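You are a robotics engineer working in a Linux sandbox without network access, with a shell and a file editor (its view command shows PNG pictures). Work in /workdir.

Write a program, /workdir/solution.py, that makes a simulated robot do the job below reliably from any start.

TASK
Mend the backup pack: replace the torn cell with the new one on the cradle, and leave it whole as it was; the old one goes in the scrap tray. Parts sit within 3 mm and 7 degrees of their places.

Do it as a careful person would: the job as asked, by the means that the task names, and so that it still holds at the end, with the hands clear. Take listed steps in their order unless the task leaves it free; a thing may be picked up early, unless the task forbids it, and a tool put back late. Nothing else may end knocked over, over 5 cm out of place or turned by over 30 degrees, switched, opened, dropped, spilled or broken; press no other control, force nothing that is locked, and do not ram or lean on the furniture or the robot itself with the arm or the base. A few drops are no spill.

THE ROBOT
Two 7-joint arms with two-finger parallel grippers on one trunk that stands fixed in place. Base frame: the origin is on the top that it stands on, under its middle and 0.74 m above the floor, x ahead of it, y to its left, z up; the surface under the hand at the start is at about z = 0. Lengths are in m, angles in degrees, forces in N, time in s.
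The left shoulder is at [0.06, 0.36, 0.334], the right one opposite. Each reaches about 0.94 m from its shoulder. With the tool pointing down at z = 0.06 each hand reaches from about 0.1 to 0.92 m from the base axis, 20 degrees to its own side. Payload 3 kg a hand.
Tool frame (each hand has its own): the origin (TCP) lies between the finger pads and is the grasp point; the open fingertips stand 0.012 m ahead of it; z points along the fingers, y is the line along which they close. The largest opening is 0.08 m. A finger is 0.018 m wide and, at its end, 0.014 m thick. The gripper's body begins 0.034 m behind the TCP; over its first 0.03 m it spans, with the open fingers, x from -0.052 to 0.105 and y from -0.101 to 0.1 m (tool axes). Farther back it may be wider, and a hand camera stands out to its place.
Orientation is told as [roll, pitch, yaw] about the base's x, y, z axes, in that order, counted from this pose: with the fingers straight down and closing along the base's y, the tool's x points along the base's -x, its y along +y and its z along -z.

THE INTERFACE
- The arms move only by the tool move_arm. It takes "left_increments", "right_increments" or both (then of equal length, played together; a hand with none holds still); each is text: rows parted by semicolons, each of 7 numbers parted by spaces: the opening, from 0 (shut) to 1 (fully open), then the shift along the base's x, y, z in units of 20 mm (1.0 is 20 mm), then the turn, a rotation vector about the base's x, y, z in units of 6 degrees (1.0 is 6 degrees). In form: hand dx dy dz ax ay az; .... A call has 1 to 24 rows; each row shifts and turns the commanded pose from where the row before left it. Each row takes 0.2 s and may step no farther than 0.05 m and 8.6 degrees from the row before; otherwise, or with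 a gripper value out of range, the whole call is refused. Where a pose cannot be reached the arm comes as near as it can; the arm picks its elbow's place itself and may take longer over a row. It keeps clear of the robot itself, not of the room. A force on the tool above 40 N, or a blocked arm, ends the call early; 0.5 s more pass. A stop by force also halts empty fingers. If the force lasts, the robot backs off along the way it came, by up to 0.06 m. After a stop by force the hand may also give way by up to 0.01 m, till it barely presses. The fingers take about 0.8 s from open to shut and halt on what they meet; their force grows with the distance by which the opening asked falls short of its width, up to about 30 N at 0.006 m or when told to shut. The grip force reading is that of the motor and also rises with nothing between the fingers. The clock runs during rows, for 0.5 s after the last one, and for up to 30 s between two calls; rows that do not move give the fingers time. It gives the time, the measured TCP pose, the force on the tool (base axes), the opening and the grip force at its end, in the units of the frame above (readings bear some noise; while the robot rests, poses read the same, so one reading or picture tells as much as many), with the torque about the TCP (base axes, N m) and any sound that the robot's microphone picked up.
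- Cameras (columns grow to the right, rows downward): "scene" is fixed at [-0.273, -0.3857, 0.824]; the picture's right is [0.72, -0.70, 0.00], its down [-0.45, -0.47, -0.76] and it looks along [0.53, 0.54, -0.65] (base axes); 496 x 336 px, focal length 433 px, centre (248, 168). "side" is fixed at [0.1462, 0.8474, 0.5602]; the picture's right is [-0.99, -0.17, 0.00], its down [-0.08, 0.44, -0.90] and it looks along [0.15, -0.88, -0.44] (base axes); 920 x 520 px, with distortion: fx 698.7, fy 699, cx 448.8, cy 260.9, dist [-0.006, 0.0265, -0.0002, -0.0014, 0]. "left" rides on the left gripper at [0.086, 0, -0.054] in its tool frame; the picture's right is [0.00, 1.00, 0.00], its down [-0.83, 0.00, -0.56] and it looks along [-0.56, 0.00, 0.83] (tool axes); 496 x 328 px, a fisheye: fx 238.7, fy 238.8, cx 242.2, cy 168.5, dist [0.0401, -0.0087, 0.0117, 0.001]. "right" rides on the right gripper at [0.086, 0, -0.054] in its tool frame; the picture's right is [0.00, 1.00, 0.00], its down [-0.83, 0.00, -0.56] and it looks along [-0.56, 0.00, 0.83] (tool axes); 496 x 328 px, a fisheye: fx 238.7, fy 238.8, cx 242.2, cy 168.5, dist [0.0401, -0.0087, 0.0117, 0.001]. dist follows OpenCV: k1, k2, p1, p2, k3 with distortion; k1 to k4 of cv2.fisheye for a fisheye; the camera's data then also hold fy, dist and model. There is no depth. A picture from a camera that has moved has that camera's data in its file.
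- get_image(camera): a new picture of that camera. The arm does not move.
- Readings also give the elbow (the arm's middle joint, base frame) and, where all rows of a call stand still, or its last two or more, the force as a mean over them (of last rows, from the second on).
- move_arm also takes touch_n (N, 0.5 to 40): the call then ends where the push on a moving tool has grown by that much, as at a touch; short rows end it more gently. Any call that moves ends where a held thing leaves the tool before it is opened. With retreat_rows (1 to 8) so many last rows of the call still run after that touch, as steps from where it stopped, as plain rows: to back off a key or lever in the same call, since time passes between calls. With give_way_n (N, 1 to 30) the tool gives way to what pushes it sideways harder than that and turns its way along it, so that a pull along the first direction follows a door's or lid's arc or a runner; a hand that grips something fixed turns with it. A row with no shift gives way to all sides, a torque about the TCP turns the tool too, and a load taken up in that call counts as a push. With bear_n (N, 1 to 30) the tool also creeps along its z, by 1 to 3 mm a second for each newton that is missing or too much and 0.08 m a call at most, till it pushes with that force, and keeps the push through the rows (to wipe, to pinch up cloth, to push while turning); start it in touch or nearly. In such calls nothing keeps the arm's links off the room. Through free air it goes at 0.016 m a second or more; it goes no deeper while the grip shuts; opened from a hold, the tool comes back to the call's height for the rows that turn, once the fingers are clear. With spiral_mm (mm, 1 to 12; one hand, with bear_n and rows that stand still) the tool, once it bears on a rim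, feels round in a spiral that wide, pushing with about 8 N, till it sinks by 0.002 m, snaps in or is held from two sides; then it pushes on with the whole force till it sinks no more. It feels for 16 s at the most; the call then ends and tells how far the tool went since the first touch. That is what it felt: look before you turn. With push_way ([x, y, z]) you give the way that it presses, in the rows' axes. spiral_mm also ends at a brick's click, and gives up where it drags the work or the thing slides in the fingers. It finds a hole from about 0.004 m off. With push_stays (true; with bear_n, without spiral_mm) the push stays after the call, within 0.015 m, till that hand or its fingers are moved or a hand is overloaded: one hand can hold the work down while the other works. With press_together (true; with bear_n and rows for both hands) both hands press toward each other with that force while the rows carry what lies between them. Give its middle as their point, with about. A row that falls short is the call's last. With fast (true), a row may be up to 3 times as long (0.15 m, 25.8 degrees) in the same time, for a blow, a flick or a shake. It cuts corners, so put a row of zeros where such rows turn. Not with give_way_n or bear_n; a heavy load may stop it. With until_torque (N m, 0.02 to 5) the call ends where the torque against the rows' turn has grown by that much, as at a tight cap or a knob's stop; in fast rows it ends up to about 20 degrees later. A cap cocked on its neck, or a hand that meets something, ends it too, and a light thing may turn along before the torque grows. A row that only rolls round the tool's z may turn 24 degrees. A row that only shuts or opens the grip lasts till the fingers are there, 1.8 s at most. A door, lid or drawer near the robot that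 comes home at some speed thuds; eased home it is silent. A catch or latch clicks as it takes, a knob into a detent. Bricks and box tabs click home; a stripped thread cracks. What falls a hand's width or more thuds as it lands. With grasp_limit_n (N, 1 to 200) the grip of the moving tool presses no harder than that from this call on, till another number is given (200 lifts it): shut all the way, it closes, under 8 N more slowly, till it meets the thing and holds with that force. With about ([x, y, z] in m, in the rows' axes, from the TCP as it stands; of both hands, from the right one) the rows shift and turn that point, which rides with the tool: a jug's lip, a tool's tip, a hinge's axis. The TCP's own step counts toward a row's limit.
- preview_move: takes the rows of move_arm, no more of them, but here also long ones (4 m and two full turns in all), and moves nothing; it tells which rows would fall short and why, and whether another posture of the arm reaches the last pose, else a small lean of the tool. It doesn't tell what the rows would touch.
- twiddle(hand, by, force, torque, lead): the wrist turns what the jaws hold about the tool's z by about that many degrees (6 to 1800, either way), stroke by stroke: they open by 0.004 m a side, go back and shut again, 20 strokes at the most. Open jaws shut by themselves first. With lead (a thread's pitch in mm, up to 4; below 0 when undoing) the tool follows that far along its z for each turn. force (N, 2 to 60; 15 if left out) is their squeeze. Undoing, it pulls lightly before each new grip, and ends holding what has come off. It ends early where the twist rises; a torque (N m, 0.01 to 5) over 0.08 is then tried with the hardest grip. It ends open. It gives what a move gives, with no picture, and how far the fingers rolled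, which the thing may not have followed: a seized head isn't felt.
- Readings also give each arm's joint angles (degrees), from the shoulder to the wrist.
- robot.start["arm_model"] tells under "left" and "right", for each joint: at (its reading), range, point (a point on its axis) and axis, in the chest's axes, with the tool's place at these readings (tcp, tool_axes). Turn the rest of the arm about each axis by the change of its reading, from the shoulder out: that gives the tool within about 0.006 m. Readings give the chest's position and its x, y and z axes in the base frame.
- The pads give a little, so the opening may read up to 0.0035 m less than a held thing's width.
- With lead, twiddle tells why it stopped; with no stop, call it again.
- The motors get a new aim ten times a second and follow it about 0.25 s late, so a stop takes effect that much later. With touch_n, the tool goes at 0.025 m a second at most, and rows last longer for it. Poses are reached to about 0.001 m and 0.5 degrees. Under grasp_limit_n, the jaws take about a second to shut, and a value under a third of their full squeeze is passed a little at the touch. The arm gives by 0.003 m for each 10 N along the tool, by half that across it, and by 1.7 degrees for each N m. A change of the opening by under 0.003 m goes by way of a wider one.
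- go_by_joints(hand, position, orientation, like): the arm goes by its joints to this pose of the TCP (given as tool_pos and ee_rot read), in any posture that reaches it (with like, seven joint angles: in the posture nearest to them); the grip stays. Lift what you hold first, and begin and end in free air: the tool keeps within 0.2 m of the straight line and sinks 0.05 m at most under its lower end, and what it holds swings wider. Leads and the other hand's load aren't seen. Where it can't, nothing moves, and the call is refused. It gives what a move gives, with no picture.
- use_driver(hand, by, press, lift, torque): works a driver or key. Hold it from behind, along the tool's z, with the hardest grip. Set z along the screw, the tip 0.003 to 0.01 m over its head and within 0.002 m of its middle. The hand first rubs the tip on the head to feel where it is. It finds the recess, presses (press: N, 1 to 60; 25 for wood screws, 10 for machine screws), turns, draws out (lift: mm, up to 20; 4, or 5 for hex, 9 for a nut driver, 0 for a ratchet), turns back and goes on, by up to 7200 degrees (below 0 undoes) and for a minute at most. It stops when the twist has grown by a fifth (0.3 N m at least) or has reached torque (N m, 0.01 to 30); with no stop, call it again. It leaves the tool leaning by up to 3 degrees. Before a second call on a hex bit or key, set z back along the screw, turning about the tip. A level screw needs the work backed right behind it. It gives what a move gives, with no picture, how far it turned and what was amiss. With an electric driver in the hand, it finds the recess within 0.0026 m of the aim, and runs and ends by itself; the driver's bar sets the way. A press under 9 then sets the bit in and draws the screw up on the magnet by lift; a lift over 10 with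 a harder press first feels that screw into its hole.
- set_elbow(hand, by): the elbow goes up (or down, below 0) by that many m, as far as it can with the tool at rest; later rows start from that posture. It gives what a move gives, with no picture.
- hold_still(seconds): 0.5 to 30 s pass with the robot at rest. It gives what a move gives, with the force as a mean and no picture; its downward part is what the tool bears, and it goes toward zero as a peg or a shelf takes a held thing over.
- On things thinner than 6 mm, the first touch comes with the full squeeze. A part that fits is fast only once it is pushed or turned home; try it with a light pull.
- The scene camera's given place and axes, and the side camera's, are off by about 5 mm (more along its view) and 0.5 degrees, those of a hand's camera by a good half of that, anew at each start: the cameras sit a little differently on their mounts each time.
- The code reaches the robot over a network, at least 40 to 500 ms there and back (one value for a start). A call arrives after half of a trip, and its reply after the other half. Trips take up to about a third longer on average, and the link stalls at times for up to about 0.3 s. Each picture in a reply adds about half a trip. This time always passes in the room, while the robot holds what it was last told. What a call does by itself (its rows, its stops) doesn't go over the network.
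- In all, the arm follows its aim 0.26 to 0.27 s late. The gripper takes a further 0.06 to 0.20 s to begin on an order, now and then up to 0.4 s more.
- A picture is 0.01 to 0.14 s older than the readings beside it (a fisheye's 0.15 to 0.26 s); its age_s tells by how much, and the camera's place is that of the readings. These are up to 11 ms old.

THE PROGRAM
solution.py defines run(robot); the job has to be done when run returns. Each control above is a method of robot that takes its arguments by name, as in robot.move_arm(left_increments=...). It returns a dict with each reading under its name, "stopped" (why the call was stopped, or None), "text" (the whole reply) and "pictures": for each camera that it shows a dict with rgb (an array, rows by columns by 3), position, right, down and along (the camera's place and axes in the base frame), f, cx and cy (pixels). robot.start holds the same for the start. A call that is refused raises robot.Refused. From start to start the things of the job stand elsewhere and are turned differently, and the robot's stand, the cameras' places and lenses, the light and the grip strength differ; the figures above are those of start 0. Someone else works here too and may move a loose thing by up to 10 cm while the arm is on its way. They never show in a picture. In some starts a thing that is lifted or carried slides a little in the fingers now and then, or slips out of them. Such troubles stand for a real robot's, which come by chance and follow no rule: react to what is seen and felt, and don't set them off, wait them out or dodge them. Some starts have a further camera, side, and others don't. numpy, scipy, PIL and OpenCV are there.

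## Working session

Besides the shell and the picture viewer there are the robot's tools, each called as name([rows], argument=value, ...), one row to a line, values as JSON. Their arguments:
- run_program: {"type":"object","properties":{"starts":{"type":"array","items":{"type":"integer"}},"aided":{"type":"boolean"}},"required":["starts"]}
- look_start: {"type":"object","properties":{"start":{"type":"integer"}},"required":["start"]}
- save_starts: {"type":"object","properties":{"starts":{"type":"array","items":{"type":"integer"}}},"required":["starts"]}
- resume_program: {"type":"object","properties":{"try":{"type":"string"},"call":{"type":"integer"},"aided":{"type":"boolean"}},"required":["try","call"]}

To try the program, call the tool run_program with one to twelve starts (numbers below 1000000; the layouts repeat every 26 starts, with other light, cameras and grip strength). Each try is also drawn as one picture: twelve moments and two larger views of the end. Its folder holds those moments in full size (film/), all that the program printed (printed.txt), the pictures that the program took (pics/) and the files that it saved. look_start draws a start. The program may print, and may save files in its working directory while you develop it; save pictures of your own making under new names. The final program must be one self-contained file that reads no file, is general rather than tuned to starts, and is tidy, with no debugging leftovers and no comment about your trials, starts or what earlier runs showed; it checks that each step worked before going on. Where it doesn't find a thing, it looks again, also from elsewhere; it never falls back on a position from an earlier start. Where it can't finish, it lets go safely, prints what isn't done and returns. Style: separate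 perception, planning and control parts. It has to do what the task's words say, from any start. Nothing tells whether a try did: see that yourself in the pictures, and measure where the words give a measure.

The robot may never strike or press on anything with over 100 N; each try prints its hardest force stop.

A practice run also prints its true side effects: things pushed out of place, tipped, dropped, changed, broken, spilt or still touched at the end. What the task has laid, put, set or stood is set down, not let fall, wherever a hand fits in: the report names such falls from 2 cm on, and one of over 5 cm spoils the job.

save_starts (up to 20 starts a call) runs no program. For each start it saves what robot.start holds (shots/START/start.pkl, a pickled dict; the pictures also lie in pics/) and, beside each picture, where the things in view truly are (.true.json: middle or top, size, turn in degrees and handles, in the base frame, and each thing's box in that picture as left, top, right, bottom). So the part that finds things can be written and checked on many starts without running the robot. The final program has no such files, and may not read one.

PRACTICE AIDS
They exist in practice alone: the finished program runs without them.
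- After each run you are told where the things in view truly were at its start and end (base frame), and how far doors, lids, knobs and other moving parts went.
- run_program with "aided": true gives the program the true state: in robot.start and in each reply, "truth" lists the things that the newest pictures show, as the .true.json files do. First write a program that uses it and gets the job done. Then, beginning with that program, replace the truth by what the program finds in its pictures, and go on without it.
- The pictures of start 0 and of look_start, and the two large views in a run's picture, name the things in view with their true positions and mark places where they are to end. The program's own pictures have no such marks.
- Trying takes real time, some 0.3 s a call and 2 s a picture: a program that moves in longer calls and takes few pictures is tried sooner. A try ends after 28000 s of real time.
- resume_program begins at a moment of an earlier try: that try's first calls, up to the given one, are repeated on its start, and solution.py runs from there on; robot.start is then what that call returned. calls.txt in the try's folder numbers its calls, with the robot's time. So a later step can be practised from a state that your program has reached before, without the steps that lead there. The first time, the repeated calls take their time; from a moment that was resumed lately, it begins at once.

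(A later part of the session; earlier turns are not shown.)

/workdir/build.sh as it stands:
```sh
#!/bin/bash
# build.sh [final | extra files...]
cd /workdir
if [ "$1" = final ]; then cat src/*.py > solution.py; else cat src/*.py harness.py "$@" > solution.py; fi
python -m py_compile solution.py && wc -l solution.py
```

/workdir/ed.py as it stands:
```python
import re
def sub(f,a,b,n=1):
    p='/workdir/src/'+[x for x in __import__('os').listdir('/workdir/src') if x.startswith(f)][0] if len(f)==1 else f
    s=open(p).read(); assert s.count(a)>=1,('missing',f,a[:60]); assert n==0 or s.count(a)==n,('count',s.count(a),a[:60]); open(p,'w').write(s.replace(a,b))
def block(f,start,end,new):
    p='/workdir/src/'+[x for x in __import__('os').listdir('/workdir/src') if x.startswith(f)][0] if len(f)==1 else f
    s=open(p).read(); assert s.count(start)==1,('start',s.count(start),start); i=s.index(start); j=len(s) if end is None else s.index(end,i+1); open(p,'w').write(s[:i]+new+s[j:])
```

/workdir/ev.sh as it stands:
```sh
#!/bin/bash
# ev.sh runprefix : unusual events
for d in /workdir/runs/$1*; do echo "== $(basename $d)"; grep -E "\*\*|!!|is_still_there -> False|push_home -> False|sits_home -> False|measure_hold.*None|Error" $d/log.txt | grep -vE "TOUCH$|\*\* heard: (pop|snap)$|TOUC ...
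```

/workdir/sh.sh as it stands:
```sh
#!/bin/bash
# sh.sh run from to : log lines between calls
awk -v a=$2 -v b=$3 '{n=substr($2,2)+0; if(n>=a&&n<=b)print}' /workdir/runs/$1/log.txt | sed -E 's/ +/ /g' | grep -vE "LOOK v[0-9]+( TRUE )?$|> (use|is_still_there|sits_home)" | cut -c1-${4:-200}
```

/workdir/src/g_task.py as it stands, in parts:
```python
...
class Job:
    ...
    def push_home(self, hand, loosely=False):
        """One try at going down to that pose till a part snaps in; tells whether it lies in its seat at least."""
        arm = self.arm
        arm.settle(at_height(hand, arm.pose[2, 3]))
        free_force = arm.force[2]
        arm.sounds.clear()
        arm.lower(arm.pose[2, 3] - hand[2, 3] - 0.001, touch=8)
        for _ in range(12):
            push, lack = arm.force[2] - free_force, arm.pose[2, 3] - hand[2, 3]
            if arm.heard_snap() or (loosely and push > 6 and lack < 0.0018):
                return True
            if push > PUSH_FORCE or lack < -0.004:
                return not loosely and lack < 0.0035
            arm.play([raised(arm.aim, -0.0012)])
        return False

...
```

```bash
cd /workdir && ./sh.sh 025_start177 539 590 150
```

```text
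 836.8 #539 fit (v82,v83,v84) far clip n=16 [183.5 156.7 15.6|-0.0 0.2 119.7] share 0.93 like 1.00
 836.8 #539 = search((v82,v83,v84), far clip, ., (8,8,8,10,10,5), [178.7 154.1 13.3|0.0 0.0 119.7], (near clip)) -> [183.5 156.7 15.6|-0.0 0.2 119.7]
 836.8 #539 = search_anyhow((v82,v83,v84), far clip, [178.7 154.1 13.3|0.0 0.0 119.7], (near clip)) -> [183.5 156.7 15.6|-0.0 0.2 119.7]
 836.8 #539 > pick_up(far clip, .)
 836.8 #540 = choose_grip() -> (hold[0.0 0.0 0.0|0.0 0.0 0.0],0.026)
 843.4 #542 . r n21 p[182.2, 156.3, 129.3] r[-0.3, 0.1, 119.8] F[0.1, 0.6, 0.4] w79.8 s-4 
 844.7 #543 . r n3 p[182.8, 156.3, 62.3] r[-0.2, 0.1, 119.6] F[-0.3, 0.5, 0.0] w79.8 s-5 
 844.7 #544 fit (v85) far clip n=1 [183.3 157.7 13.3|0.0 0.0 119.5] share 0.74 like 1.00
 844.7 #544 = is_still_there -> True
 847.0 #545 . r n3 p[182.8, 156.3, 62.4] r[-0.2, 0.1, 119.7] F[-0.5, 0.4, 0.8] w26.0 s-6 
 848.3 #546 . r n3 p[183.2, 158.0, 35.7] r[0.1, -0.2, 119.7] F[0.4, -0.1, 0.2] w26.0 s-7 
 850.4 #547 . r n7 T p[183.8, 158.1, 14.0] r[0.1, -0.2, 119.7] F[-0.6, -0.5, 0.0] w26.0 s-8 
 852.1 #548 . r n3 p[183.7, 158.1, 14.0] r[0.1, -0.2, 119.7] F[0.0, -0.1, -0.3] w11.2 s-8 
 853.9 #549 . r n5 p[183.4, 157.8, 29.7] r[0.1, -0.2, 119.7] F[0.0, 0.0, 0.7] w11.2 s-8 
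 855.2 #550 . r n3 p[182.5, 158.2, 60.7] r[0.1, -0.2, 119.7] F[-0.1, 0.1, -0.3] w11.2 s-6 
 855.2 #551 LOOK v86 TRUE cell clip [0.183, 0.157, 0.052] y120.0 t180
 855.2 #551 fit (v86) far clip n=50 [183.2 156.2 61.9|0.1 1.3 119.5] share 0.92 like 1.00
 855.2 #551 = measure_hold(v86, far clip, [-0.1 0.0 -0.7|0.0 0.2 -0.0]) -> [-2.1 0.4 1.2|-0.0 1.5 -0.2] cpu 1.0
 855.2 #552 > seat([369.8 -29.7 40.0|0.0 0.0 89.9])
 860.7 #554 . r n14 p[368.3, -28.0, 97.9] r[-0.2, -1.2, 90.2] F[0.1, -1.0, -0.3] w11.2 s-10 
 862.4 #555 . r n1 p[370.2, -27.7, 99.1] r[0.3, -1.5, 90.2] F[-1.2, -0.5, 0.1] w11.2 s-2 
 862.4 #556 LOOK v87 TRUE cell clip [0.37, -0.029, 0.091] y90.0 t179
 862.4 #556 fit (v87) far clip n=50 [369.8 -30.0 100.8|0.3 -0.0 90.1] share 0.92 like 1.00
 862.4 #556 = measure_hold(v87, far clip, [-2.1 0.4 1.2|-0.0 1.5 -0.2]) -> [-2.3 0.5 1.7|-0.0 1.5 -0.2]
 864.8 #557 . r n2 p[370.5, -27.4, 88.5] r[-0.2, -1.3, 90.2] F[0.2, -0.7, 0.3] w11.2 s-1 
 867.7 #558 . r n11 T p[370.8, -27.1, 50.3] r[-0.2, -1.3, 90.2] F[-1.0, 0.2, -0.6] w11.2 s-0 
 867.7 #559 LOOK v88 TRUE cell clip [0.371, -0.028, 0.042] y90.0 t179
 867.7 #559 fit (v88) far clip n=50 [370.3 -29.4 52.1|-0.2 0.3 90.0] share 0.94 like 1.00
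 867.7 #559 = measure_hold(v88, far clip, [-2.3 0.5 1.7|-0.0 1.5 -0.2]) -> [-2.3 0.5 1.8|-0.0 1.6 -0.2] cpu 1.1
 867.7 #559 > push_home([370.3 -27.3 38.3|-0.0 -1.6 90.1], False)
 870.0 #560 . r n1 p[370.9, -27.1, 50.5] r[-0.3, -1.6, 89.9] F[0.0, 0.7, -0.7] w11.2 s-1 
 871.0 #561 . r n1 p[369.9, -27.0, 50.4] r[0.2, -1.6, 90.0] F[-0.3, 0.1, -0.2] w11.2 s-1 
 872.3 #562 . r n7 T p[370.0, -28.3, 47.7] r[0.3, -1.6, 90.0] F[0.0, -2.2, 0.1] w11.2 s-1 ** stopped in row 3 (right hand): TOUCH
 873.2 #563 . r n1 p[370.1, -28.3, 47.6] r[0.3, -1.5, 89.9] F[-0.7, -2.8, 1.2] w11.2 s-1 
 874.2 #564 . r n1 p[369.9, -28.3, 47.3] r[0.2, -1.6, 90.0] F[0.2, -4.4, 2.9] w11.2 s-1 
 875.1 #565 . r n1 p[370.1, -28.2, 45.0] r[0.3, -1.5, 90.0] F[-0.4, -2.7, 0.0] w11.2 s-1 
 876.0 #566 . r n1 p[370.0, -28.3, 44.0] r[0.2, -1.5, 90.0] F[1.5, -4.1, 1.1] w11.2 s-1 
 876.9 #567 . r n1 p[370.2, -28.2, 42.9] r[0.3, -1.5, 90.0] F[-0.7, -3.3, -0.1] w11.2 s-1 
 877.9 #568 . r n1 p[369.9, -28.2, 42.1] r[0.2, -1.5, 90.0] F[0.5, -4.7, 1.1] w11.2 s-1 
 878.8 #569 . r n1 p[370.0, -28.3, 40.4] r[0.2, -1.5, 90.0] F[-0.2, -3.0, 2.2] w11.2 s-1 
 879.7 #570 . r n1 p[370.0, -28.3, 40.4] r[0.2, -1.5, 90.0] F[0.3, -4.1, 3.6] w11.2 s-1 
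 880.6 #571 . r n1 p[370.0, -28.3, 40.3] r[0.1, -1.5, 89.9] F[-0.4, -5.7, 6.0] w11.2 s-1 
 881.6 #572 . r n1 p[370.0, -28.3, 40.3] r[0.1, -1.6, 89.9] F[-2.2, -7.0, 11.9] w11.2 s-1 
 882.5 #573 . r n1 p[370.0, -28.2, 40.3] r[0.1, -1.6, 89.9] F[-3.3, -8.5, 14.6] w11.2 s-1 
 883.4 #574 . r n1 p[370.0, -28.2, 40.3] r[0.1, -1.7, 89.9] F[-1.7, -5.7, 15.1] w11.2 s-1 
 883.4 #574 = push_home -> False
 885.1 #575 . r n5 p[370.3, -28.2, 51.1] r[0.2, -1.7, 90.0] F[-0.2, 0.1, 0.0] w11.2 s-1 
 885.1 #576 LOOK v89 TRUE cell clip [0.37, -0.029, 0.043] y90.0 t180
 885.1 #576 fit (v89) far clip n=50 [369.9 -30.4 52.9|0.2 1.1 89.8] share 0.94 like 1.00
 885.1 #576 = measure_hold(v89, far clip, [-2.3 0.5 1.8|-0.0 1.6 -0.2]) -> [-2.1 0.5 1.8|-0.0 2.8 -0.2] cpu 1.0
 885.1 #576 > push_home([370.3 -27.5 38.3|-0.0 -2.8 90.1], False)
 887.4 #577 . r n1 p[370.6, -27.5, 51.2] r[0.0, -2.1, 89.9] F[0.5, -0.3, 0.0] w11.2 s-1 
 888.3 #578 . r n1 p[370.0, -27.2, 51.0] r[-0.2, -2.9, 90.3] F[-0.2, -0.3, 0.2] w11.2 s-2 
 889.8 #579 . r n7 T p[369.9, -26.8, 48.4] r[-0.2, -2.6, 90.2] F[0.1, -0.6, 0.6] w11.2 s-1 ** stopped in row 4 (right hand): TOUCH
 890.7 #580 . r n1 p[370.0, -26.8, 48.4] r[-0.2, -2.6, 90.2] F[-0.2, 0.2, 3.6] w11.2 s-1 
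 891.6 #581 . r n1 p[370.0, -26.8, 48.4] r[-0.2, -2.6, 90.2] F[-1.0, -0.4, 6.0] w11.2 s-1 
 892.5 #582 . r n1 p[370.1, -26.7, 48.4] r[-0.2, -2.6, 90.2] F[-2.0, -1.6, 8.1] w11.2 s-1 
 893.5 #583 . r n1 p[370.2, -26.6, 48.4] r[-0.3, -2.6, 90.2] F[-1.7, 0.5, 10.2] w11.2 s-1 
 894.4 #584 . r n1 p[370.3, -26.6, 48.4] r[-0.3, -2.6, 90.2] F[-3.8, -1.3, 15.1] w11.2 s-1 
 895.3 #585 . r n1 p[370.4, -26.6, 48.3] r[-0.3, -2.7, 90.3] F[-4.0, -1.9, 17.2] w11.2 s-2 
 896.2 #586 . r n1 p[370.6, -26.8, 48.1] r[-0.3, -2.8, 90.3] F[-4.1, -2.2, 20.0] w11.2 s-1 
 897.2 #587 . r n1 p[370.5, -26.4, 47.0] r[-0.4, -2.8, 90.2] F[-2.3, -2.7, 19.7] w11.3 s-1 
 898.1 #588 . r n1 p[370.7, -26.3, 46.3] r[-0.4, -2.8, 90.2] F[-2.4, -2.6, 20.4] w11.2 s-1 
 899.0 #589 . r n1 p[370.8, -26.2, 46.2] r[-0.4, -2.8, 90.2] F[-2.5, -3.3, 21.8] w11.2 s-2 
 899.9 #590 . r n1 p[370.9, -26.0, 46.0] r[-0.4, -2.8, 90.2] F[-2.5, -4.0, 23.9] w11.2 s-1 
 899.9 #590 = push_home -> False
```

```bash
cd /workdir && python - <<'E'
from ed import *
sub('g',"""        for _ in range(12):
            push, lack""","""        for _ in range(24):
            push, lack""")
E
./build.sh
```

```text
1818 solution.py
```

run_program(starts=[200,201,202,203,204,205,206,207,208,209,210,211], aided=false)

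```text
start 200: the program ran to its end; ended at 606 s after 443 calls; force stops 0; side effects: none; picture: runs/026_start200/film.png
truly, at the start (base frame, m): cell middle [0.105, 0.126, 0.017], turned -115.0 degrees; pack lid middle [0.298, 0.02, 0.049], turned -90.0 degrees; pack leaflet middle [0.531, 0.134, 0.133], turned -102.0 degrees; thumb nut middle [0.433, -0.44, 0.007], turned -90.0 degrees; thumb nut middle [0.433, -0.505, 0.007], turned -90.0 degrees; lower holder middle [0.358, -0.475, 0.043], turned -90.0 degrees; scrap tray middle [0.253, -0.2, 0.013], turned -90.0 degrees; module cell middle [0.253, -0.438, 0.037], turned 51.0 degrees
truly, at the end (base frame, m): cell middle [0.298, 0.068, 0.017], turned -90.0 degrees; cell middle [0.298, 0.036, 0.017], turned -90.0 degrees; cell middle [0.297, 0.004, 0.017], turned -90.0 degrees; cell middle [0.298, -0.029, 0.017], turned -90.0 degrees; cell clip middle [0.276, 0.02, 0.032], turned -90.0 degrees; cell clip middle [0.32, 0.02, 0.032], turned -90.0 degrees; protection board middle [0.298, 0.02, 0.05], turned -90.0 degrees; pack lid middle [0.298, 0.02, 0.049], turned -90.0 degrees; torn cell middle [0.255, -0.201, 0.013], turned -90.0 degrees; scrap top [0.253, -0.2, 0.004], turned -90.0 degrees; pack leaflet middle [0.531, 0.134, 0.133], turned -102.0 degrees; cradle middle [0.105, 0.127, 0.008], turned -115.0 degrees; scrap tray middle [0.253, -0.2, 0.013], turned -90.0 degrees
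The new cell is in, the pack is closed and the torn cell lies in the scrap tray.

start 201: the program ran to its end; ended at 582 s after 407 calls; force stops 0; side effects: none; picture: runs/026_start201/film.png
truly, at the start (base frame, m): cell middle [0.108, 0.146, 0.017], turned -54.0 degrees; pack lid middle [0.248, -0.03, 0.049], turned -90.0 degrees; scrap top [0.203, -0.25, 0.004], turned -90.0 degrees; pack leaflet middle [0.446, -0.157, 0.133], turned -94.0 degrees; scrap tray middle [0.203, -0.25, 0.013], turned -90.0 degrees; thumb nut middle [0.383, -0.49, 0.007], turned -90.0 degrees; lower holder middle [0.308, -0.525, 0.043], turned -90.0 degrees; module cell middle [0.203, -0.488, 0.037], turned 51.0 degrees; thumb nut middle [0.383, -0.555, 0.007], turned -90.0 degrees; module cell middle [0.163, -0.488, 0.037], turned -90.0 degrees; module cell middle [0.203, -0.526, 0.037], turned -43.0 degrees; module cell middle [0.163, -0.526, 0.037], turned 4.0 degrees
truly, at the end (base frame, m): cell middle [0.247, -0.047, 0.017], turned -90.0 degrees; pack lid middle [0.248, -0.03, 0.049], turned -90.0 degrees; torn cell middle [0.202, -0.25, 0.013], turned 165.0 degrees; scrap top [0.203, -0.25, 0.004], turned -90.0 degrees; pack leaflet middle [0.446, -0.157, 0.133], turned -94.0 degrees; scrap tray middle [0.203, -0.25, 0.013], turned -90.0 degrees; cradle middle [0.107, 0.146, 0.008], turned -54.0 degrees
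The new cell is in, the pack is closed and the torn cell lies in the scrap tray.

start 202: the program ran to its end; ended at 618 s after 487 calls; force stops 0; side effects: none; picture: runs/026_start202/film.png
truly, at the start (base frame, m): cell middle [0.223, 0.236, 0.017], turned -88.0 degrees; pack lid middle [0.298, 0.07, 0.049], turned -90.0 degrees; scrap top [0.253, -0.15, 0.004], turned -90.0 degrees; pack leaflet middle [0.504, 0.166, 0.133], turned -84.0 degrees; cradle middle [0.223, 0.237, 0.008], turned -88.0 degrees
truly, at the end (base frame, m): cell middle [0.298, 0.054, 0.017], turned -90.0 degrees; pack lid middle [0.298, 0.07, 0.049], turned -90.0 degrees; torn cell middle [0.265, -0.136, 0.013], turned -76.0 degrees; scrap top [0.253, -0.15, 0.004], turned -90.0 degrees; pack leaflet middle [0.504, 0.166, 0.133], turned -84.0 degrees; cradle middle [0.223, 0.237, 0.008], turned -88.0 degrees; scrap tray middle [0.253, -0.15, 0.013], turned -90.0 degrees
Trying again: the lid slipped out of the fingers.
Trying again: the fingers met something on their way to the lid.
The new cell is in, the pack is closed and the torn cell lies in the scrap tray.

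start 203: the program ran to its end; ended at 556 s after 383 calls; force stops 0; side effects: none; picture: runs/026_start203/film.png
truly, at the start (base frame, m): cell middle [0.149, 0.069, 0.017], turned -62.0 degrees; pack lid middle [0.348, -0.03, 0.049], turned -90.0 degrees; scrap top [0.303, -0.25, 0.004], turned -90.0 degrees; pack leaflet middle [0.554, -0.128, 0.133], turned -91.0 degrees; thumb nut middle [0.483, -0.49, 0.007], turned -90.0 degrees; thumb nut middle [0.483, -0.555, 0.007], turned -90.0 degrees; lower holder middle [0.408, -0.525, 0.043], turned -90.0 degrees; module cell middle [0.303, -0.488, 0.037], turned 51.0 degrees; module cell middle [0.303, -0.526, 0.037], turned -43.0 degrees; module cell middle [0.303, -0.564, 0.037], turned 145.0 degrees; module cell middle [0.263, -0.488, 0.037], turned -90.0 degrees; module cell middle [0.263, -0.526, 0.037], turned 4.0 degrees; scrap tray middle [0.303, -0.25, 0.013], turned -90.0 degrees
truly, at the end (base frame, m): cell middle [0.348, 0.018, 0.017], turned -90.0 degrees; cell middle [0.349, -0.014, 0.017], turned -90.0 degrees; cell middle [0.348, -0.047, 0.017], turned -90.0 degrees; cell middle [0.349, -0.079, 0.017], turned -90.0 degrees; cell clip middle [0.37, -0.03, 0.032], turned -90.0 degrees; protection board middle [0.348, -0.03, 0.05], turned -90.0 degrees; pack lid middle [0.348, -0.03, 0.049], turned -90.0 degrees; torn cell middle [0.302, -0.25, 0.013], turned -90.0 degrees; scrap top [0.303, -0.25, 0.004], turned -90.0 degrees; pack leaflet middle [0.554, -0.128, 0.133], turned -91.0 degrees; scrap tray middle [0.303, -0.25, 0.013], turned -90.0 degrees; cradle middle [0.149, 0.07, 0.008], turned -62.0 degrees
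The new cell is in, the pack is closed and the torn cell lies in the scrap tray.

start 204: the program ran to its end; ended at 638 s after 421 calls; force stops 0; side effects: none; picture: runs/026_start204/film.png
truly, at the start (base frame, m): cell middle [0.207, 0.262, 0.017], turned -54.0 degrees; pack lid middle [0.348, 0.07, 0.049], turned -90.0 degrees; scrap top [0.303, -0.15, 0.004], turned -90.0 degrees; pack leaflet middle [0.567, 0.156, 0.133], turned -96.0 degrees; thumb nut middle [0.483, -0.39, 0.007], turned -90.0 degrees; suction cup middle [0.288, 0.633, 0.018], turned -90.0 degrees
truly, at the end (base frame, m): cell middle [0.347, 0.054, 0.017], turned -90.0 degrees; pack lid middle [0.348, 0.07, 0.049], turned -90.0 degrees; torn cell middle [0.317, -0.151, 0.013], turned -120.0 degrees; scrap top [0.303, -0.15, 0.004], turned -90.0 degrees; pack leaflet middle [0.567, 0.156, 0.133], turned -96.0 degrees; scrap tray middle [0.303, -0.15, 0.013], turned -90.0 degrees; cradle middle [0.207, 0.263, 0.008], turned -53.0 degrees
The new cell is in, the pack is closed and the torn cell lies in the scrap tray.

start 205: the program ran to its end; ended at 538 s after 374 calls; force stops 0; side effects: none; picture: runs/026_start205/film.png
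truly, at the start (base frame, m): cell middle [0.211, 0.077, 0.017], turned -104.0 degrees; pack lid middle [0.348, -0.03, 0.049], turned -90.0 degrees; scrap top [0.303, -0.25, 0.004], turned -90.0 degrees; pack leaflet middle [0.552, -0.127, 0.133], turned -89.0 degrees; thumb nut middle [0.483, -0.49, 0.007], turned -90.0 degrees; scrap tray middle [0.303, -0.25, 0.013], turned -90.0 degrees; lower holder middle [0.408, -0.525, 0.043], turned -90.0 degrees; thumb nut middle [0.483, -0.555, 0.007], turned -90.0 degrees; module cell middle [0.303, -0.488, 0.037], turned 51.0 degrees; module cell middle [0.303, -0.526, 0.037], turned -43.0 degrees; module cell middle [0.263, -0.488, 0.037], turned -90.0 degrees; cradle middle [0.211, 0.078, 0.008], turned -104.0 degrees; module cell middle [0.303, -0.564, 0.037], turned 145.0 degrees; module cell middle [0.263, -0.526, 0.037], turned 4.0 degrees
truly, at the end (base frame, m): cell middle [0.348, 0.018, 0.017], turned -90.0 degrees; cell middle [0.348, -0.014, 0.017], turned -90.0 degrees; cell middle [0.348, -0.046, 0.017], turned -90.0 degrees; cell middle [0.348, -0.079, 0.017], turned -90.0 degrees; cell clip middle [0.326, -0.03, 0.032], turned -90.0 degrees; protection board middle [0.348, -0.03, 0.05], turned -90.0 degrees; pack lid middle [0.348, -0.03, 0.049], turned -90.0 degrees; torn cell middle [0.302, -0.25, 0.013], turned -90.0 degrees; scrap top [0.303, -0.25, 0.004], turned -90.0 degrees; pack leaflet middle [0.552, -0.127, 0.133], turned -89.0 degrees; cradle middle [0.211, 0.078, 0.008], turned -104.0 degrees; scrap tray middle [0.303, -0.25, 0.013], turned -90.0 degrees
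The new cell is in, the pack is closed and the torn cell lies in the scrap tray.

start 206: the program ran to its end; ended at 562 s after 370 calls; force stops 0; side effects: none; picture: runs/026_start206/film.png
truly, at the start (base frame, m): cell middle [0.207, 0.173, 0.017], turned -96.0 degrees; pack lid middle [0.348, 0.07, 0.049], turned -90.0 degrees; scrap top [0.303, -0.15, 0.004], turned -90.0 degrees; pack leaflet middle [0.576, 0.049, 0.133], turned -106.0 degrees; cradle middle [0.207, 0.174, 0.008], turned -96.0 degrees
truly, at the end (base frame, m): cell middle [0.347, 0.054, 0.017], turned -90.0 degrees; pack lid middle [0.348, 0.07, 0.049], turned -90.0 degrees; torn cell middle [0.303, -0.153, 0.013], turned -75.0 degrees; scrap top [0.303, -0.15, 0.004], turned -90.0 degrees; pack leaflet middle [0.576, 0.049, 0.133], turned -106.0 degrees; cradle middle [0.206, 0.172, 0.008], turned -97.0 degrees; scrap tray middle [0.303, -0.15, 0.013], turned -90.0 degrees
The new cell is in, the pack is closed and the torn cell lies in the scrap tray.

start 207: the program ran to its end; ended at 702 s after 402 calls; force stops 0; side effects: none; picture: runs/026_start207/film.png
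truly, at the start (base frame, m): cell middle [0.266, 0.364, 0.017], turned -59.0 degrees; pack lid middle [0.298, 0.12, 0.049], turned -90.0 degrees; scrap top [0.253, -0.1, 0.004], turned -90.0 degrees; pack leaflet middle [0.51, 0.245, 0.133], turned -86.0 degrees; cradle middle [0.265, 0.365, 0.008], turned -59.0 degrees; scrap tray middle [0.253, -0.1, 0.013], turned -90.0 degrees
truly, at the end (base frame, m): cell middle [0.297, 0.104, 0.017], turned -90.0 degrees; pack lid middle [0.298, 0.12, 0.049], turned -90.0 degrees; torn cell middle [0.265, -0.1, 0.013], turned -105.0 degrees; scrap top [0.253, -0.1, 0.004], turned -90.0 degrees; pack leaflet middle [0.51, 0.245, 0.133], turned -86.0 degrees; scrap tray middle [0.253, -0.1, 0.013], turned -90.0 degrees; cradle middle [0.266, 0.365, 0.008], turned -59.0 degrees
The new cell is in, the pack is closed and the torn cell lies in the scrap tray.

start 208: the program ran to its end; ended at 610 s after 407 calls; force stops 0; side effects: none; picture: runs/026_start208/film.png
truly, at the start (base frame, m): cell middle [0.157, 0.165, 0.017], turned -99.0 degrees; pack lid middle [0.298, 0.02, 0.049], turned -90.0 degrees; scrap top [0.253, -0.2, 0.004], turned -90.0 degrees; pack leaflet middle [0.537, 0.116, 0.133], turned -97.0 degrees; thumb nut middle [0.433, -0.44, 0.007], turned -90.0 degrees; scrap tray middle [0.253, -0.2, 0.013], turned -90.0 degrees; thumb nut middle [0.433, -0.505, 0.007], turned -90.0 degrees
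truly, at the end (base frame, m): cell middle [0.298, 0.068, 0.017], turned -90.0 degrees; cell middle [0.298, 0.037, 0.017], turned -90.0 degrees; cell middle [0.297, 0.004, 0.017], turned -90.0 degrees; cell middle [0.299, -0.028, 0.017], turned -90.0 degrees; cell clip middle [0.276, 0.02, 0.032], turned -90.0 degrees; cell clip middle [0.32, 0.02, 0.032], turned -90.0 degrees; protection board middle [0.298, 0.02, 0.05], turned -90.0 degrees; pack lid middle [0.298, 0.02, 0.049], turned -90.0 degrees; torn cell middle [0.252, -0.201, 0.013], turned -89.0 degrees; scrap top [0.253, -0.2, 0.004], turned -90.0 degrees; pack leaflet middle [0.537, 0.116, 0.133], turned -97.0 degrees; cradle middle [0.158, 0.166, 0.008], turned -99.0 degrees; scrap tray middle [0.253, -0.2, 0.013], turned -90.0 degrees
The new cell is in, the pack is closed and the torn cell lies in the scrap tray.

start 209: the program ran to its end; ended at 630 s after 383 calls; force stops 0; side effects: none; picture: runs/026_start209/film.png
truly, at the start (base frame, m): cell middle [0.287, 0.207, 0.017], turned -106.0 degrees; pack lid middle [0.348, -0.03, 0.049], turned -90.0 degrees; scrap top [0.303, -0.25, 0.004], turned -90.0 degrees; pack leaflet middle [0.54, -0.053, 0.133], turned -90.0 degrees; scrap tray middle [0.303, -0.25, 0.013], turned -90.0 degrees; cradle middle [0.288, 0.208, 0.008], turned -106.0 degrees; thumb nut middle [0.483, -0.49, 0.007], turned -90.0 degrees; module cell middle [0.303, -0.488, 0.037], turned 51.0 degrees
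truly, at the end (base frame, m): cell middle [0.348, 0.018, 0.017], turned -90.0 degrees; cell middle [0.348, -0.015, 0.017], turned -90.0 degrees; cell middle [0.348, -0.046, 0.017], turned -90.0 degrees; cell middle [0.349, -0.077, 0.017], turned -90.0 degrees; cell clip middle [0.37, -0.03, 0.032], turned -90.0 degrees; protection board middle [0.348, -0.03, 0.05], turned -90.0 degrees; pack lid middle [0.348, -0.03, 0.049], turned -90.0 degrees; torn cell middle [0.304, -0.249, 0.013], turned -90.0 degrees; scrap top [0.303, -0.25, 0.004], turned -90.0 degrees; pack leaflet middle [0.54, -0.053, 0.133], turned -90.0 degrees; scrap tray middle [0.303, -0.25, 0.013], turned -90.0 degrees; cradle middle [0.288, 0.207, 0.008], turned -106.0 degrees
The new cell is in, the pack is closed and the torn cell lies in the scrap tray.

start 210: the program ran to its end; ended at 605 s after 434 calls; force stops 0; side effects: none; picture: runs/026_start210/film.png
truly, at the start (base frame, m): cell middle [0.113, 0.163, 0.017], turned -117.0 degrees; pack lid middle [0.298, 0.02, 0.049], turned -90.0 degrees; scrap top [0.253, -0.2, 0.004], turned -90.0 degrees; pack leaflet middle [0.513, 0.118, 0.133], turned -98.0 degrees; thumb nut middle [0.433, -0.44, 0.007], turned -90.0 degrees; scrap tray middle [0.253, -0.2, 0.013], turned -90.0 degrees; thumb nut middle [0.433, -0.505, 0.007], turned -90.0 degrees; lower holder middle [0.358, -0.475, 0.043], turned -90.0 degrees; module cell middle [0.253, -0.438, 0.037], turned 51.0 degrees
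truly, at the end (base frame, m): cell middle [0.298, 0.068, 0.017], turned -90.0 degrees; cell middle [0.298, 0.037, 0.017], turned -90.0 degrees; cell middle [0.299, -0.027, 0.017], turned -90.0 degrees; cell clip middle [0.276, 0.02, 0.032], turned -90.0 degrees; cell clip middle [0.32, 0.02, 0.032], turned -90.0 degrees; protection board middle [0.298, 0.02, 0.05], turned -90.0 degrees; pack lid middle [0.298, 0.02, 0.049], turned -90.0 degrees; torn cell middle [0.251, -0.199, 0.013], turned -90.0 degrees; scrap top [0.253, -0.2, 0.004], turned -90.0 degrees; pack leaflet middle [0.513, 0.118, 0.133], turned -98.0 degrees; scrap tray middle [0.253, -0.2, 0.013], turned -90.0 degrees; cradle middle [0.112, 0.162, 0.008], turned -117.0 degrees
Trying again: the near clip slipped out of the fingers.
The new cell is in, the pack is closed and the torn cell lies in the scrap tray.

start 211: the program ran to its end; ended at 656 s after 420 calls; force stops 0; side effects: none; picture: runs/026_start211/film.png
truly, at the start (base frame, m): cell middle [0.334, 0.198, 0.017], turned -71.0 degrees; pack lid middle [0.298, -0.03, 0.049], turned -90.0 degrees; scrap top [0.253, -0.25, 0.004], turned -90.0 degrees; pack leaflet middle [0.49, -0.119, 0.133], turned -90.0 degrees; thumb nut middle [0.433, -0.49, 0.007], turned -90.0 degrees; lower holder middle [0.358, -0.525, 0.043], turned -90.0 degrees; thumb nut middle [0.433, -0.555, 0.007], turned -90.0 degrees; scrap tray middle [0.253, -0.25, 0.013], turned -90.0 degrees; cradle middle [0.334, 0.198, 0.008], turned -71.0 degrees; module cell middle [0.253, -0.488, 0.037], turned 51.0 degrees; module cell middle [0.253, -0.526, 0.037], turned -43.0 degrees; module cell middle [0.213, -0.488, 0.037], turned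 -90.0 degrees; module cell middle [0.253, -0.564, 0.037], turned 145.0 degrees; module cell middle [0.213, -0.526, 0.037], turned 4.0 degrees
truly, at the end (base frame, m): cell middle [0.298, 0.018, 0.017], turned -90.0 degrees; cell middle [0.298, -0.014, 0.017], turned -90.0 degrees; cell middle [0.298, -0.046, 0.017], turned -90.0 degrees; cell middle [0.298, -0.077, 0.017], turned -90.0 degrees; cell clip middle [0.276, -0.03, 0.032], turned -90.0 degrees; cell clip middle [0.32, -0.03, 0.032], turned -90.0 degrees; protection board middle [0.298, -0.03, 0.05], turned -90.0 degrees; pack lid middle [0.298, -0.03, 0.049], turned -90.0 degrees; torn cell middle [0.253, -0.25, 0.013], turned -90.0 degrees; scrap top [0.253, -0.25, 0.004], turned -90.0 degrees; pack leaflet middle [0.49, -0.119, 0.133], turned -90.0 degrees; scrap tray middle [0.253, -0.25, 0.013], turned -90.0 degrees; cradle middle [0.334, 0.198, 0.008], turned -71.0 degrees
Trying again: the lid slipped out of the fingers.
The new cell is in, the pack is closed and the torn cell lies in the scrap tray.
```

View /workdir/runs/026_start202/film.png

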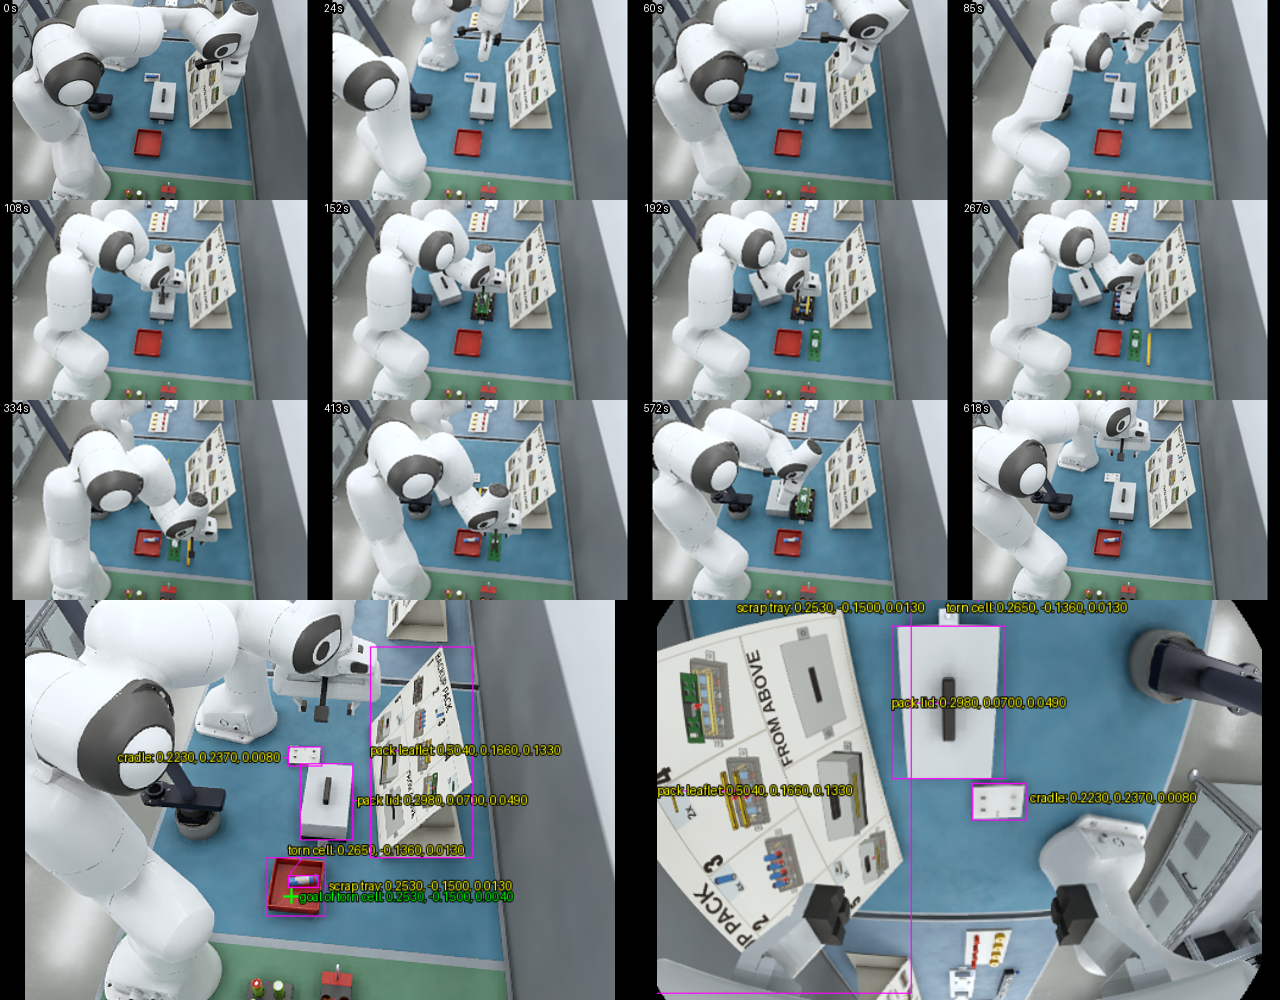

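```bash
cd /workdir && ./ev.sh 026 8 150
```

```text
== 026_start200
 350.3 #248 = measure_hold(v38, new cell, [-0.8 0.0 -9.9|0.0 -22.1 180.0]) -> None cpu 1.2
 362.1 #254 = measure_hold(v39, new cell, [-0.8 0.0 -9.9|0.0 -22.1 180.0]) -> None cpu 1.3
== 026_start201
 491.9 #344 = is_still_there -> False
== 026_start202
 466.9 #368 . r n12 p[296.3, 67.7, 138.3] F[0.0, -0.5, 0.2] w0.0 s-3 ** stopped in row 12 (right hand): the held thing left the tool
 466.9 #368 !! Mishap in seat: the lid slipped out of the fingers
 497.2 #390 !! Mishap in pick_up: the fingers met something on their way to the lid
 570.4 #450 = is_still_there -> False
== 026_start203
== 026_start204
== 026_start205
== 026_start206
== 026_start207
== 026_start208
 431.3 #279 = is_still_there -> False
== 026_start209
== 026_start210
 461.8 #320 . r n13 p[347.7, -125.6, 97.6] F[-0.7, 0.5, -0.1] w0.2 s0 ** stopped in row 7 (right hand): the held thing left the tool
 461.8 #320 !! Mishap in seat: the near clip slipped out of the fingers
== 026_start211
 572.2 #361 !! Mishap in pick_up: the lid slipped out of the fingers
 573.1 #362 . r n3 p[159.9, 120.2, 110.0] F[0.4, -0.2, -0.5] w0.4 s-0 ** stopped in row 1 (right hand): the held thing left the tool
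 601.9 #386 = is_still_there -> False
```

```bash
cd /workdir && ./sh.sh 026_start202 368 460 170 | grep -vE "= search\(" | head -90
```

```text
 466.9 #368 . r n12 p[296.3, 67.7, 138.3] r[0.8, -0.5, 90.3] F[0.0, -0.5, 0.2] w0.0 s-3 ** stopped in row 12 (right hand): the held thing left the tool; the commanded pos
 466.9 #368 !! Mishap in seat: the lid slipped out of the fingers
 467.9 #369 . r n2 p[295.2, 67.8, 148.9] r[0.8, -0.5, 90.3] F[0.5, 0.0, 0.1] w0.0 s-3 
 467.9 #369 > find_again(lid)
 472.2 #371 . r n18 p[362.9, 113.1, 186.0] r[-0.1, 28.0, 0.0] F[0.1, -0.3, -0.2] w80.0 s-18 
 473.9 #374 . r n5 p[288.6, 67.8, 187.5] r[-0.1, 27.9, 0.1] F[-0.3, 1.1, 0.8] w80.0 s-19 
 474.9 #375 . r n2 p[287.5, 67.6, 187.5] r[-0.1, 27.9, 0.1] F[-0.1, -0.8, -0.4] w80.0 s-19 
 476.7 #378 . r n5 p[361.1, 21.7, 189.6] r[0.0, 28.1, 0.0] F[0.6, 0.1, -0.8] w80.0 s-17 
 477.9 #379 . r n2 p[361.4, 21.9, 187.2] r[0.0, 28.1, 0.0] F[-0.4, 0.0, -0.3] w80.0 s-17 
 477.9 #380 fit (v59,v60,v61) lid n=16 None share 0.10 like 0.46
 477.9 #380 fit (v59,v60,v61) lid n=60 [229.4 89.6 85.8|-32.6 -2.1 73.6] share 0.58 like 1.00
 477.9 #380 = search_anyhow((v59,v60,v61), lid, [297.0 67.6 65.0|0.0 0.0 91.2], (leaflet,cradle)) -> [229.4 89.6 85.8|-32.6 -2.1 73.6] cpu 6.8
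 477.9 #380 > pick_up(lid, .)
 477.9 #381 = choose_grip() -> (hold[0.0 0.0 0.0|0.0 0.0 0.0],0.028)
 489.7 #383 . r n20 p[230.1, 91.2, 186.9] r[-32.5, -2.0, 73.5] F[0.8, 0.6, -1.0] w80.0 s31 
 490.9 #384 . r n3 p[229.5, 90.6, 134.6] r[-32.5, -2.0, 73.4] F[0.1, 0.0, 0.1] w80.0 s35 
 490.9 #385 fit (v62) lid n=1 [228.2 90.9 84.8|-32.7 -0.8 75.7] share 0.64 like 1.00
 490.9 #385 = is_still_there -> True
 492.6 #386 . r n3 p[229.6, 90.6, 134.6] r[-32.5, -2.0, 73.5] F[0.4, 0.0, -0.2] w27.8 s36 
 493.8 #387 . r n3 p[227.5, 91.5, 106.9] r[-32.9, -1.0, 75.7] F[0.1, 0.2, 0.1] w27.8 s39 
 495.0 #388 . r n7 T p[227.4, 91.7, 104.1] r[-32.9, -1.0, 75.7] F[0.3, -0.1, 0.3] w27.8 s40 ** stopped in row 4 (right hand): TOUCH
 496.1 #389 . r n6 T p[226.2, 91.8, 103.2] r[-32.9, -1.0, 75.7] F[0.8, -0.4, 1.0] w27.8 s40 ** stopped in row 2 (right hand): TOUCH
 497.2 #390 . r n6 T p[226.8, 90.9, 103.3] r[-32.8, -1.0, 75.7] F[-0.8, 1.1, 1.7] w28.1 s40 ** stopped in row 3 (right hand): TOUCH
 497.2 #390 !! Mishap in pick_up: the fingers met something on their way to the lid
 498.6 #391 . r n4 p[228.0, 90.3, 129.9] r[-32.9, -1.1, 75.7] F[1.0, 0.6, 1.1] w28.4 s37 
 498.6 #391 > find_again(lid)
 503.5 #393 . r n21 p[294.4, 137.4, 186.9] r[0.0, 28.1, 0.0] F[0.8, -0.4, 0.5] w79.9 s-19 
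 505.2 #396 . r n5 p[219.9, 93.6, 188.8] r[0.0, 28.0, 0.0] F[-0.3, 0.2, 0.5] w79.9 s-20 
 506.2 #397 . r n2 p[219.6, 93.8, 187.5] r[-0.1, 28.1, 0.0] F[-0.1, -0.2, -0.3] w79.9 s-21 
 507.9 #400 . r n5 p[295.9, 47.7, 188.7] r[0.0, 28.1, 0.0] F[-0.5, -0.3, -0.3] w79.9 s-19 
 508.9 #401 . r n2 p[295.5, 47.3, 187.3] r[-0.1, 28.1, 0.0] F[-0.5, -0.3, -0.5] w79.9 s-18 
 508.9 #402 fit (v63,v64,v65) lid n=16 None share 0.20 like 0.52
 508.9 #402 fit (v63,v64,v65) lid n=60 [228.5 90.8 83.1|-34.2 -0.9 74.9] share 0.81 like 1.00
 508.9 #402 = search_anyhow((v63,v64,v65), lid, [228.2 90.9 84.8|-32.7 -0.8 75.7], (leaflet,cradle)) -> [228.5 90.8 83.1|-34.2 -0.9 74.9] cpu 6.8
 508.9 #402 > pick_up(lid, .)
 508.9 #403 = choose_grip() -> (hold[-0.0 0.0 -7.3|-15.0 -20.0 0.0],0.028)
 519.6 #405 . r n15 p[225.6, 96.0, 188.4] r[-20.3, 17.9, 67.9] F[0.0, -0.8, 0.2] w79.9 s14 
 520.8 #406 . r n3 p[225.8, 96.2, 141.8] r[-20.3, 17.9, 67.9] F[-0.1, 0.0, -0.1] w79.9 s15 
 520.8 #407 fit (v66) lid n=1 [228.8 90.5 83.4|-34.2 -0.6 75.3] share 0.83 like 1.00
 520.8 #407 = is_still_there -> True
 522.7 #408 . r n3 p[225.9, 96.2, 141.8] r[-20.3, 17.9, 67.9] F[-0.7, -1.0, 0.0] w27.8 s15 
 524.1 #409 . r n4 p[227.2, 93.5, 111.6] r[-20.1, 18.3, 68.7] F[0.7, 1.2, 0.0] w27.8 s17 
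 526.1 #410 . r n7 T p[228.0, 92.5, 89.6] r[-20.3, 18.2, 68.5] F[0.4, -0.5, 4.3] w27.7 s17 
 527.7 #411 . r n3 p[228.1, 92.9, 90.3] r[-20.8, 18.1, 68.4] F[-0.1, -0.9, 4.7] w16.3 s18 
 529.2 #412 . r n5 p[229.7, 92.8, 104.5] r[-20.3, 18.2, 68.8] F[0.6, -0.7, 1.4] w13.6 s17 
 530.4 #413 . r n3 p[226.9, 92.3, 134.9] r[-20.0, 18.3, 68.9] F[0.8, -1.1, -0.1] w13.4 s16 
 530.4 #414 fit (v67) lid n=50 [229.6 90.3 127.4|-20.8 0.3 76.8] share 0.90 like 1.00
 530.4 #414 = measure_hold(v67, lid, [0.3 0.0 -7.2|0.0 -19.9 -0.0]) -> [1.5 -0.5 -8.1|-2.3 -19.5 1.5] cpu 1.3
 530.4 #414 > set_aside(lid, .)
 530.4 #415 > park([145.0 40.0 65.0|0.0 0.0 91.0])
 534.4 #417 . r n8 p[144.3, 42.8, 136.7] r[1.7, 19.6, 89.8] F[-0.5, 0.7, -1.5] w13.4 s3 
 535.4 #418 . r n2 p[144.5, 41.9, 126.3] r[1.7, 19.6, 89.8] F[-0.4, 0.2, -1.7] w13.4 s3 
 535.4 #418 > set_down([145.0 40.0 65.0|0.0 0.0 91.0])
 535.4 #419 fit (v68) lid n=50 [144.8 40.7 118.1|-0.1 0.2 90.7] share 0.96 like 1.00
 535.4 #419 = measure_hold(v68, lid, [1.5 -0.5 -8.1|-2.3 -19.5 1.5]) -> [1.6 -0.5 -8.1|-2.2 -19.3 1.5] cpu 1.2
 538.1 #420 . r n3 p[143.7, 42.2, 106.7] r[2.2, 19.6, 90.5] F[0.3, 0.0, -1.9] w13.4 s3 
 540.3 #421 . r n8 T p[144.7, 41.8, 79.3] r[2.2, 19.6, 90.5] F[-0.5, -0.1, -0.7] w13.5 s3 
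 542.0 #422 . r n18 T p[145.2, 41.7, 74.0] r[2.3, 19.6, 90.5] F[0.3, -0.4, -1.3] w13.5 s3 ** stopped in row 6 (right hand): TOUCH
 543.4 #423 . r n3 p[145.2, 41.7, 73.9] r[2.2, 19.6, 90.5] F[0.5, -0.5, -0.4] w27.8 s3 
 545.0 #424 . r n5 p[144.3, 42.3, 91.0] r[2.2, 19.6, 90.4] F[0.8, 0.2, 0.9] w27.8 s3 
 546.2 #425 . r n3 p[145.5, 42.0, 124.3] r[2.3, 19.6, 90.4] F[-0.2, -0.1, 0.2] w27.8 s2 
 546.2 #425 = park -> True
 546.2 #425 > find_again(lid)
 550.1 #427 . r n16 p[211.9, 87.3, 185.4] r[0.0, 28.0, 0.0] F[0.0, 0.0, -0.1] w80.0 s-20 
 551.8 #430 . r n5 p[134.6, 43.2, 189.8] r[0.0, 27.9, 0.1] F[0.7, -0.2, -1.1] w80.0 s-23 
 553.4 #433 . r n4 p[212.6, -2.8, 185.9] r[0.0, 28.0, 0.1] F[-0.2, -0.6, -0.2] w80.0 s-20 
 554.5 #434 . r n2 p[212.7, -3.0, 182.3] r[0.0, 28.0, 0.1] F[0.0, -0.3, 0.9] w80.0 s-20 
 554.5 #435 fit (v69,v70,v71) lid n=16 [145.0 39.9 64.8|-0.2 -0.8 91.2] share 0.85 like 1.00
 554.5 #435 = search_anyhow((v69,v70,v71), lid, [145.4 40.5 65.0|0.0 0.0 91.2], (leaflet,cradle)) -> [145.0 39.9 64.8|-0.2 -0.8 91.2] cpu 1.3
 554.5 #435 > pick_up(lid, .)
 554.5 #436 = choose_grip() -> (hold[0.0 0.0 0.0|0.0 0.0 0.0],0.028)
 560.2 #438 . r n17 p[146.6, 39.0, 178.8] r[-0.1, 0.2, 91.1] F[-0.7, 0.2, 0.0] w80.0 s0 
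 561.4 #439 . r n3 p[148.2, 39.0, 110.9] r[0.0, 0.3, 91.1] F[0.1, -0.2, 0.6] w80.0 s0 
 561.4 #440 fit (v72) lid n=1 None share 0.02 like 0.50
 561.4 #440 > find_again(lid)
 566.0 #442 . r n19 p[209.1, 87.7, 186.8] r[0.0, 27.9, 0.1] F[0.0, -0.4, 0.4] w80.0 s-20 
 567.7 #445 . r n5 p[134.6, 43.8, 185.1] r[0.2, 27.8, 0.1] F[-0.1, 0.7, -0.6] w80.0 s-23 
 568.7 #446 . r n2 p[135.0, 43.7, 183.8] r[0.1, 27.9, 0.1] F[-0.4, -0.1, -0.6] w80.0 s-24 
 570.4 #449 . r n5 p[210.1, -2.2, 185.3] r[0.2, 27.9, 0.1] F[-0.6, -0.2, -0.2] w80.0 s-20 
 570.4 #450 fit (v73,v74,v75) lid n=16 [183.4 82.4 65.3|-0.0 -0.7 90.8] share 0.83 like 1.00
 570.4 #450 = search_anyhow((v73,v74,v75), lid, [145.0 40.6 65.0|0.0 0.0 91.1], (leaflet,cradle)) -> [183.4 82.4 65.3|-0.0 -0.7 90.8] cpu 1.6
 570.4 #450 = is_still_there -> False
 570.4 #451 = choose_grip() -> (hold[0.0 0.0 0.0|0.0 0.0 0.0],0.028)
 576.4 #453 . r n17 p[182.5, 85.7, 186.9] r[0.0, 0.0, 90.5] F[0.6, -0.3, 0.0] w80.0 s0 
 577.8 #454 . r n4 p[180.9, 86.3, 115.7] r[0.1, -0.2, 90.5] F[-0.4, -0.2, 1.4] w80.0 s2 
 577.8 #455 fit (v76) lid n=1 [185.1 82.8 65.0|0.0 0.0 90.7] share 0.89 like 1.00
 577.8 #455 = is_still_there -> True
 579.5 #456 . r n3 p[180.9, 86.3, 115.8] r[0.1, -0.2, 90.5] F[-0.3, -0.7, 0.1] w27.8 s2 
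 580.7 #457 . r n3 p[186.2, 82.2, 87.3] r[0.1, -0.1, 91.0] F[0.1, 0.1, 1.1] w27.8 s4 
 581.5 #458 . r n1 p[185.6, 81.6, 86.9] r[0.1, -0.1, 90.5] F[0.5, -0.6, 0.1] w27.8 s4 
```

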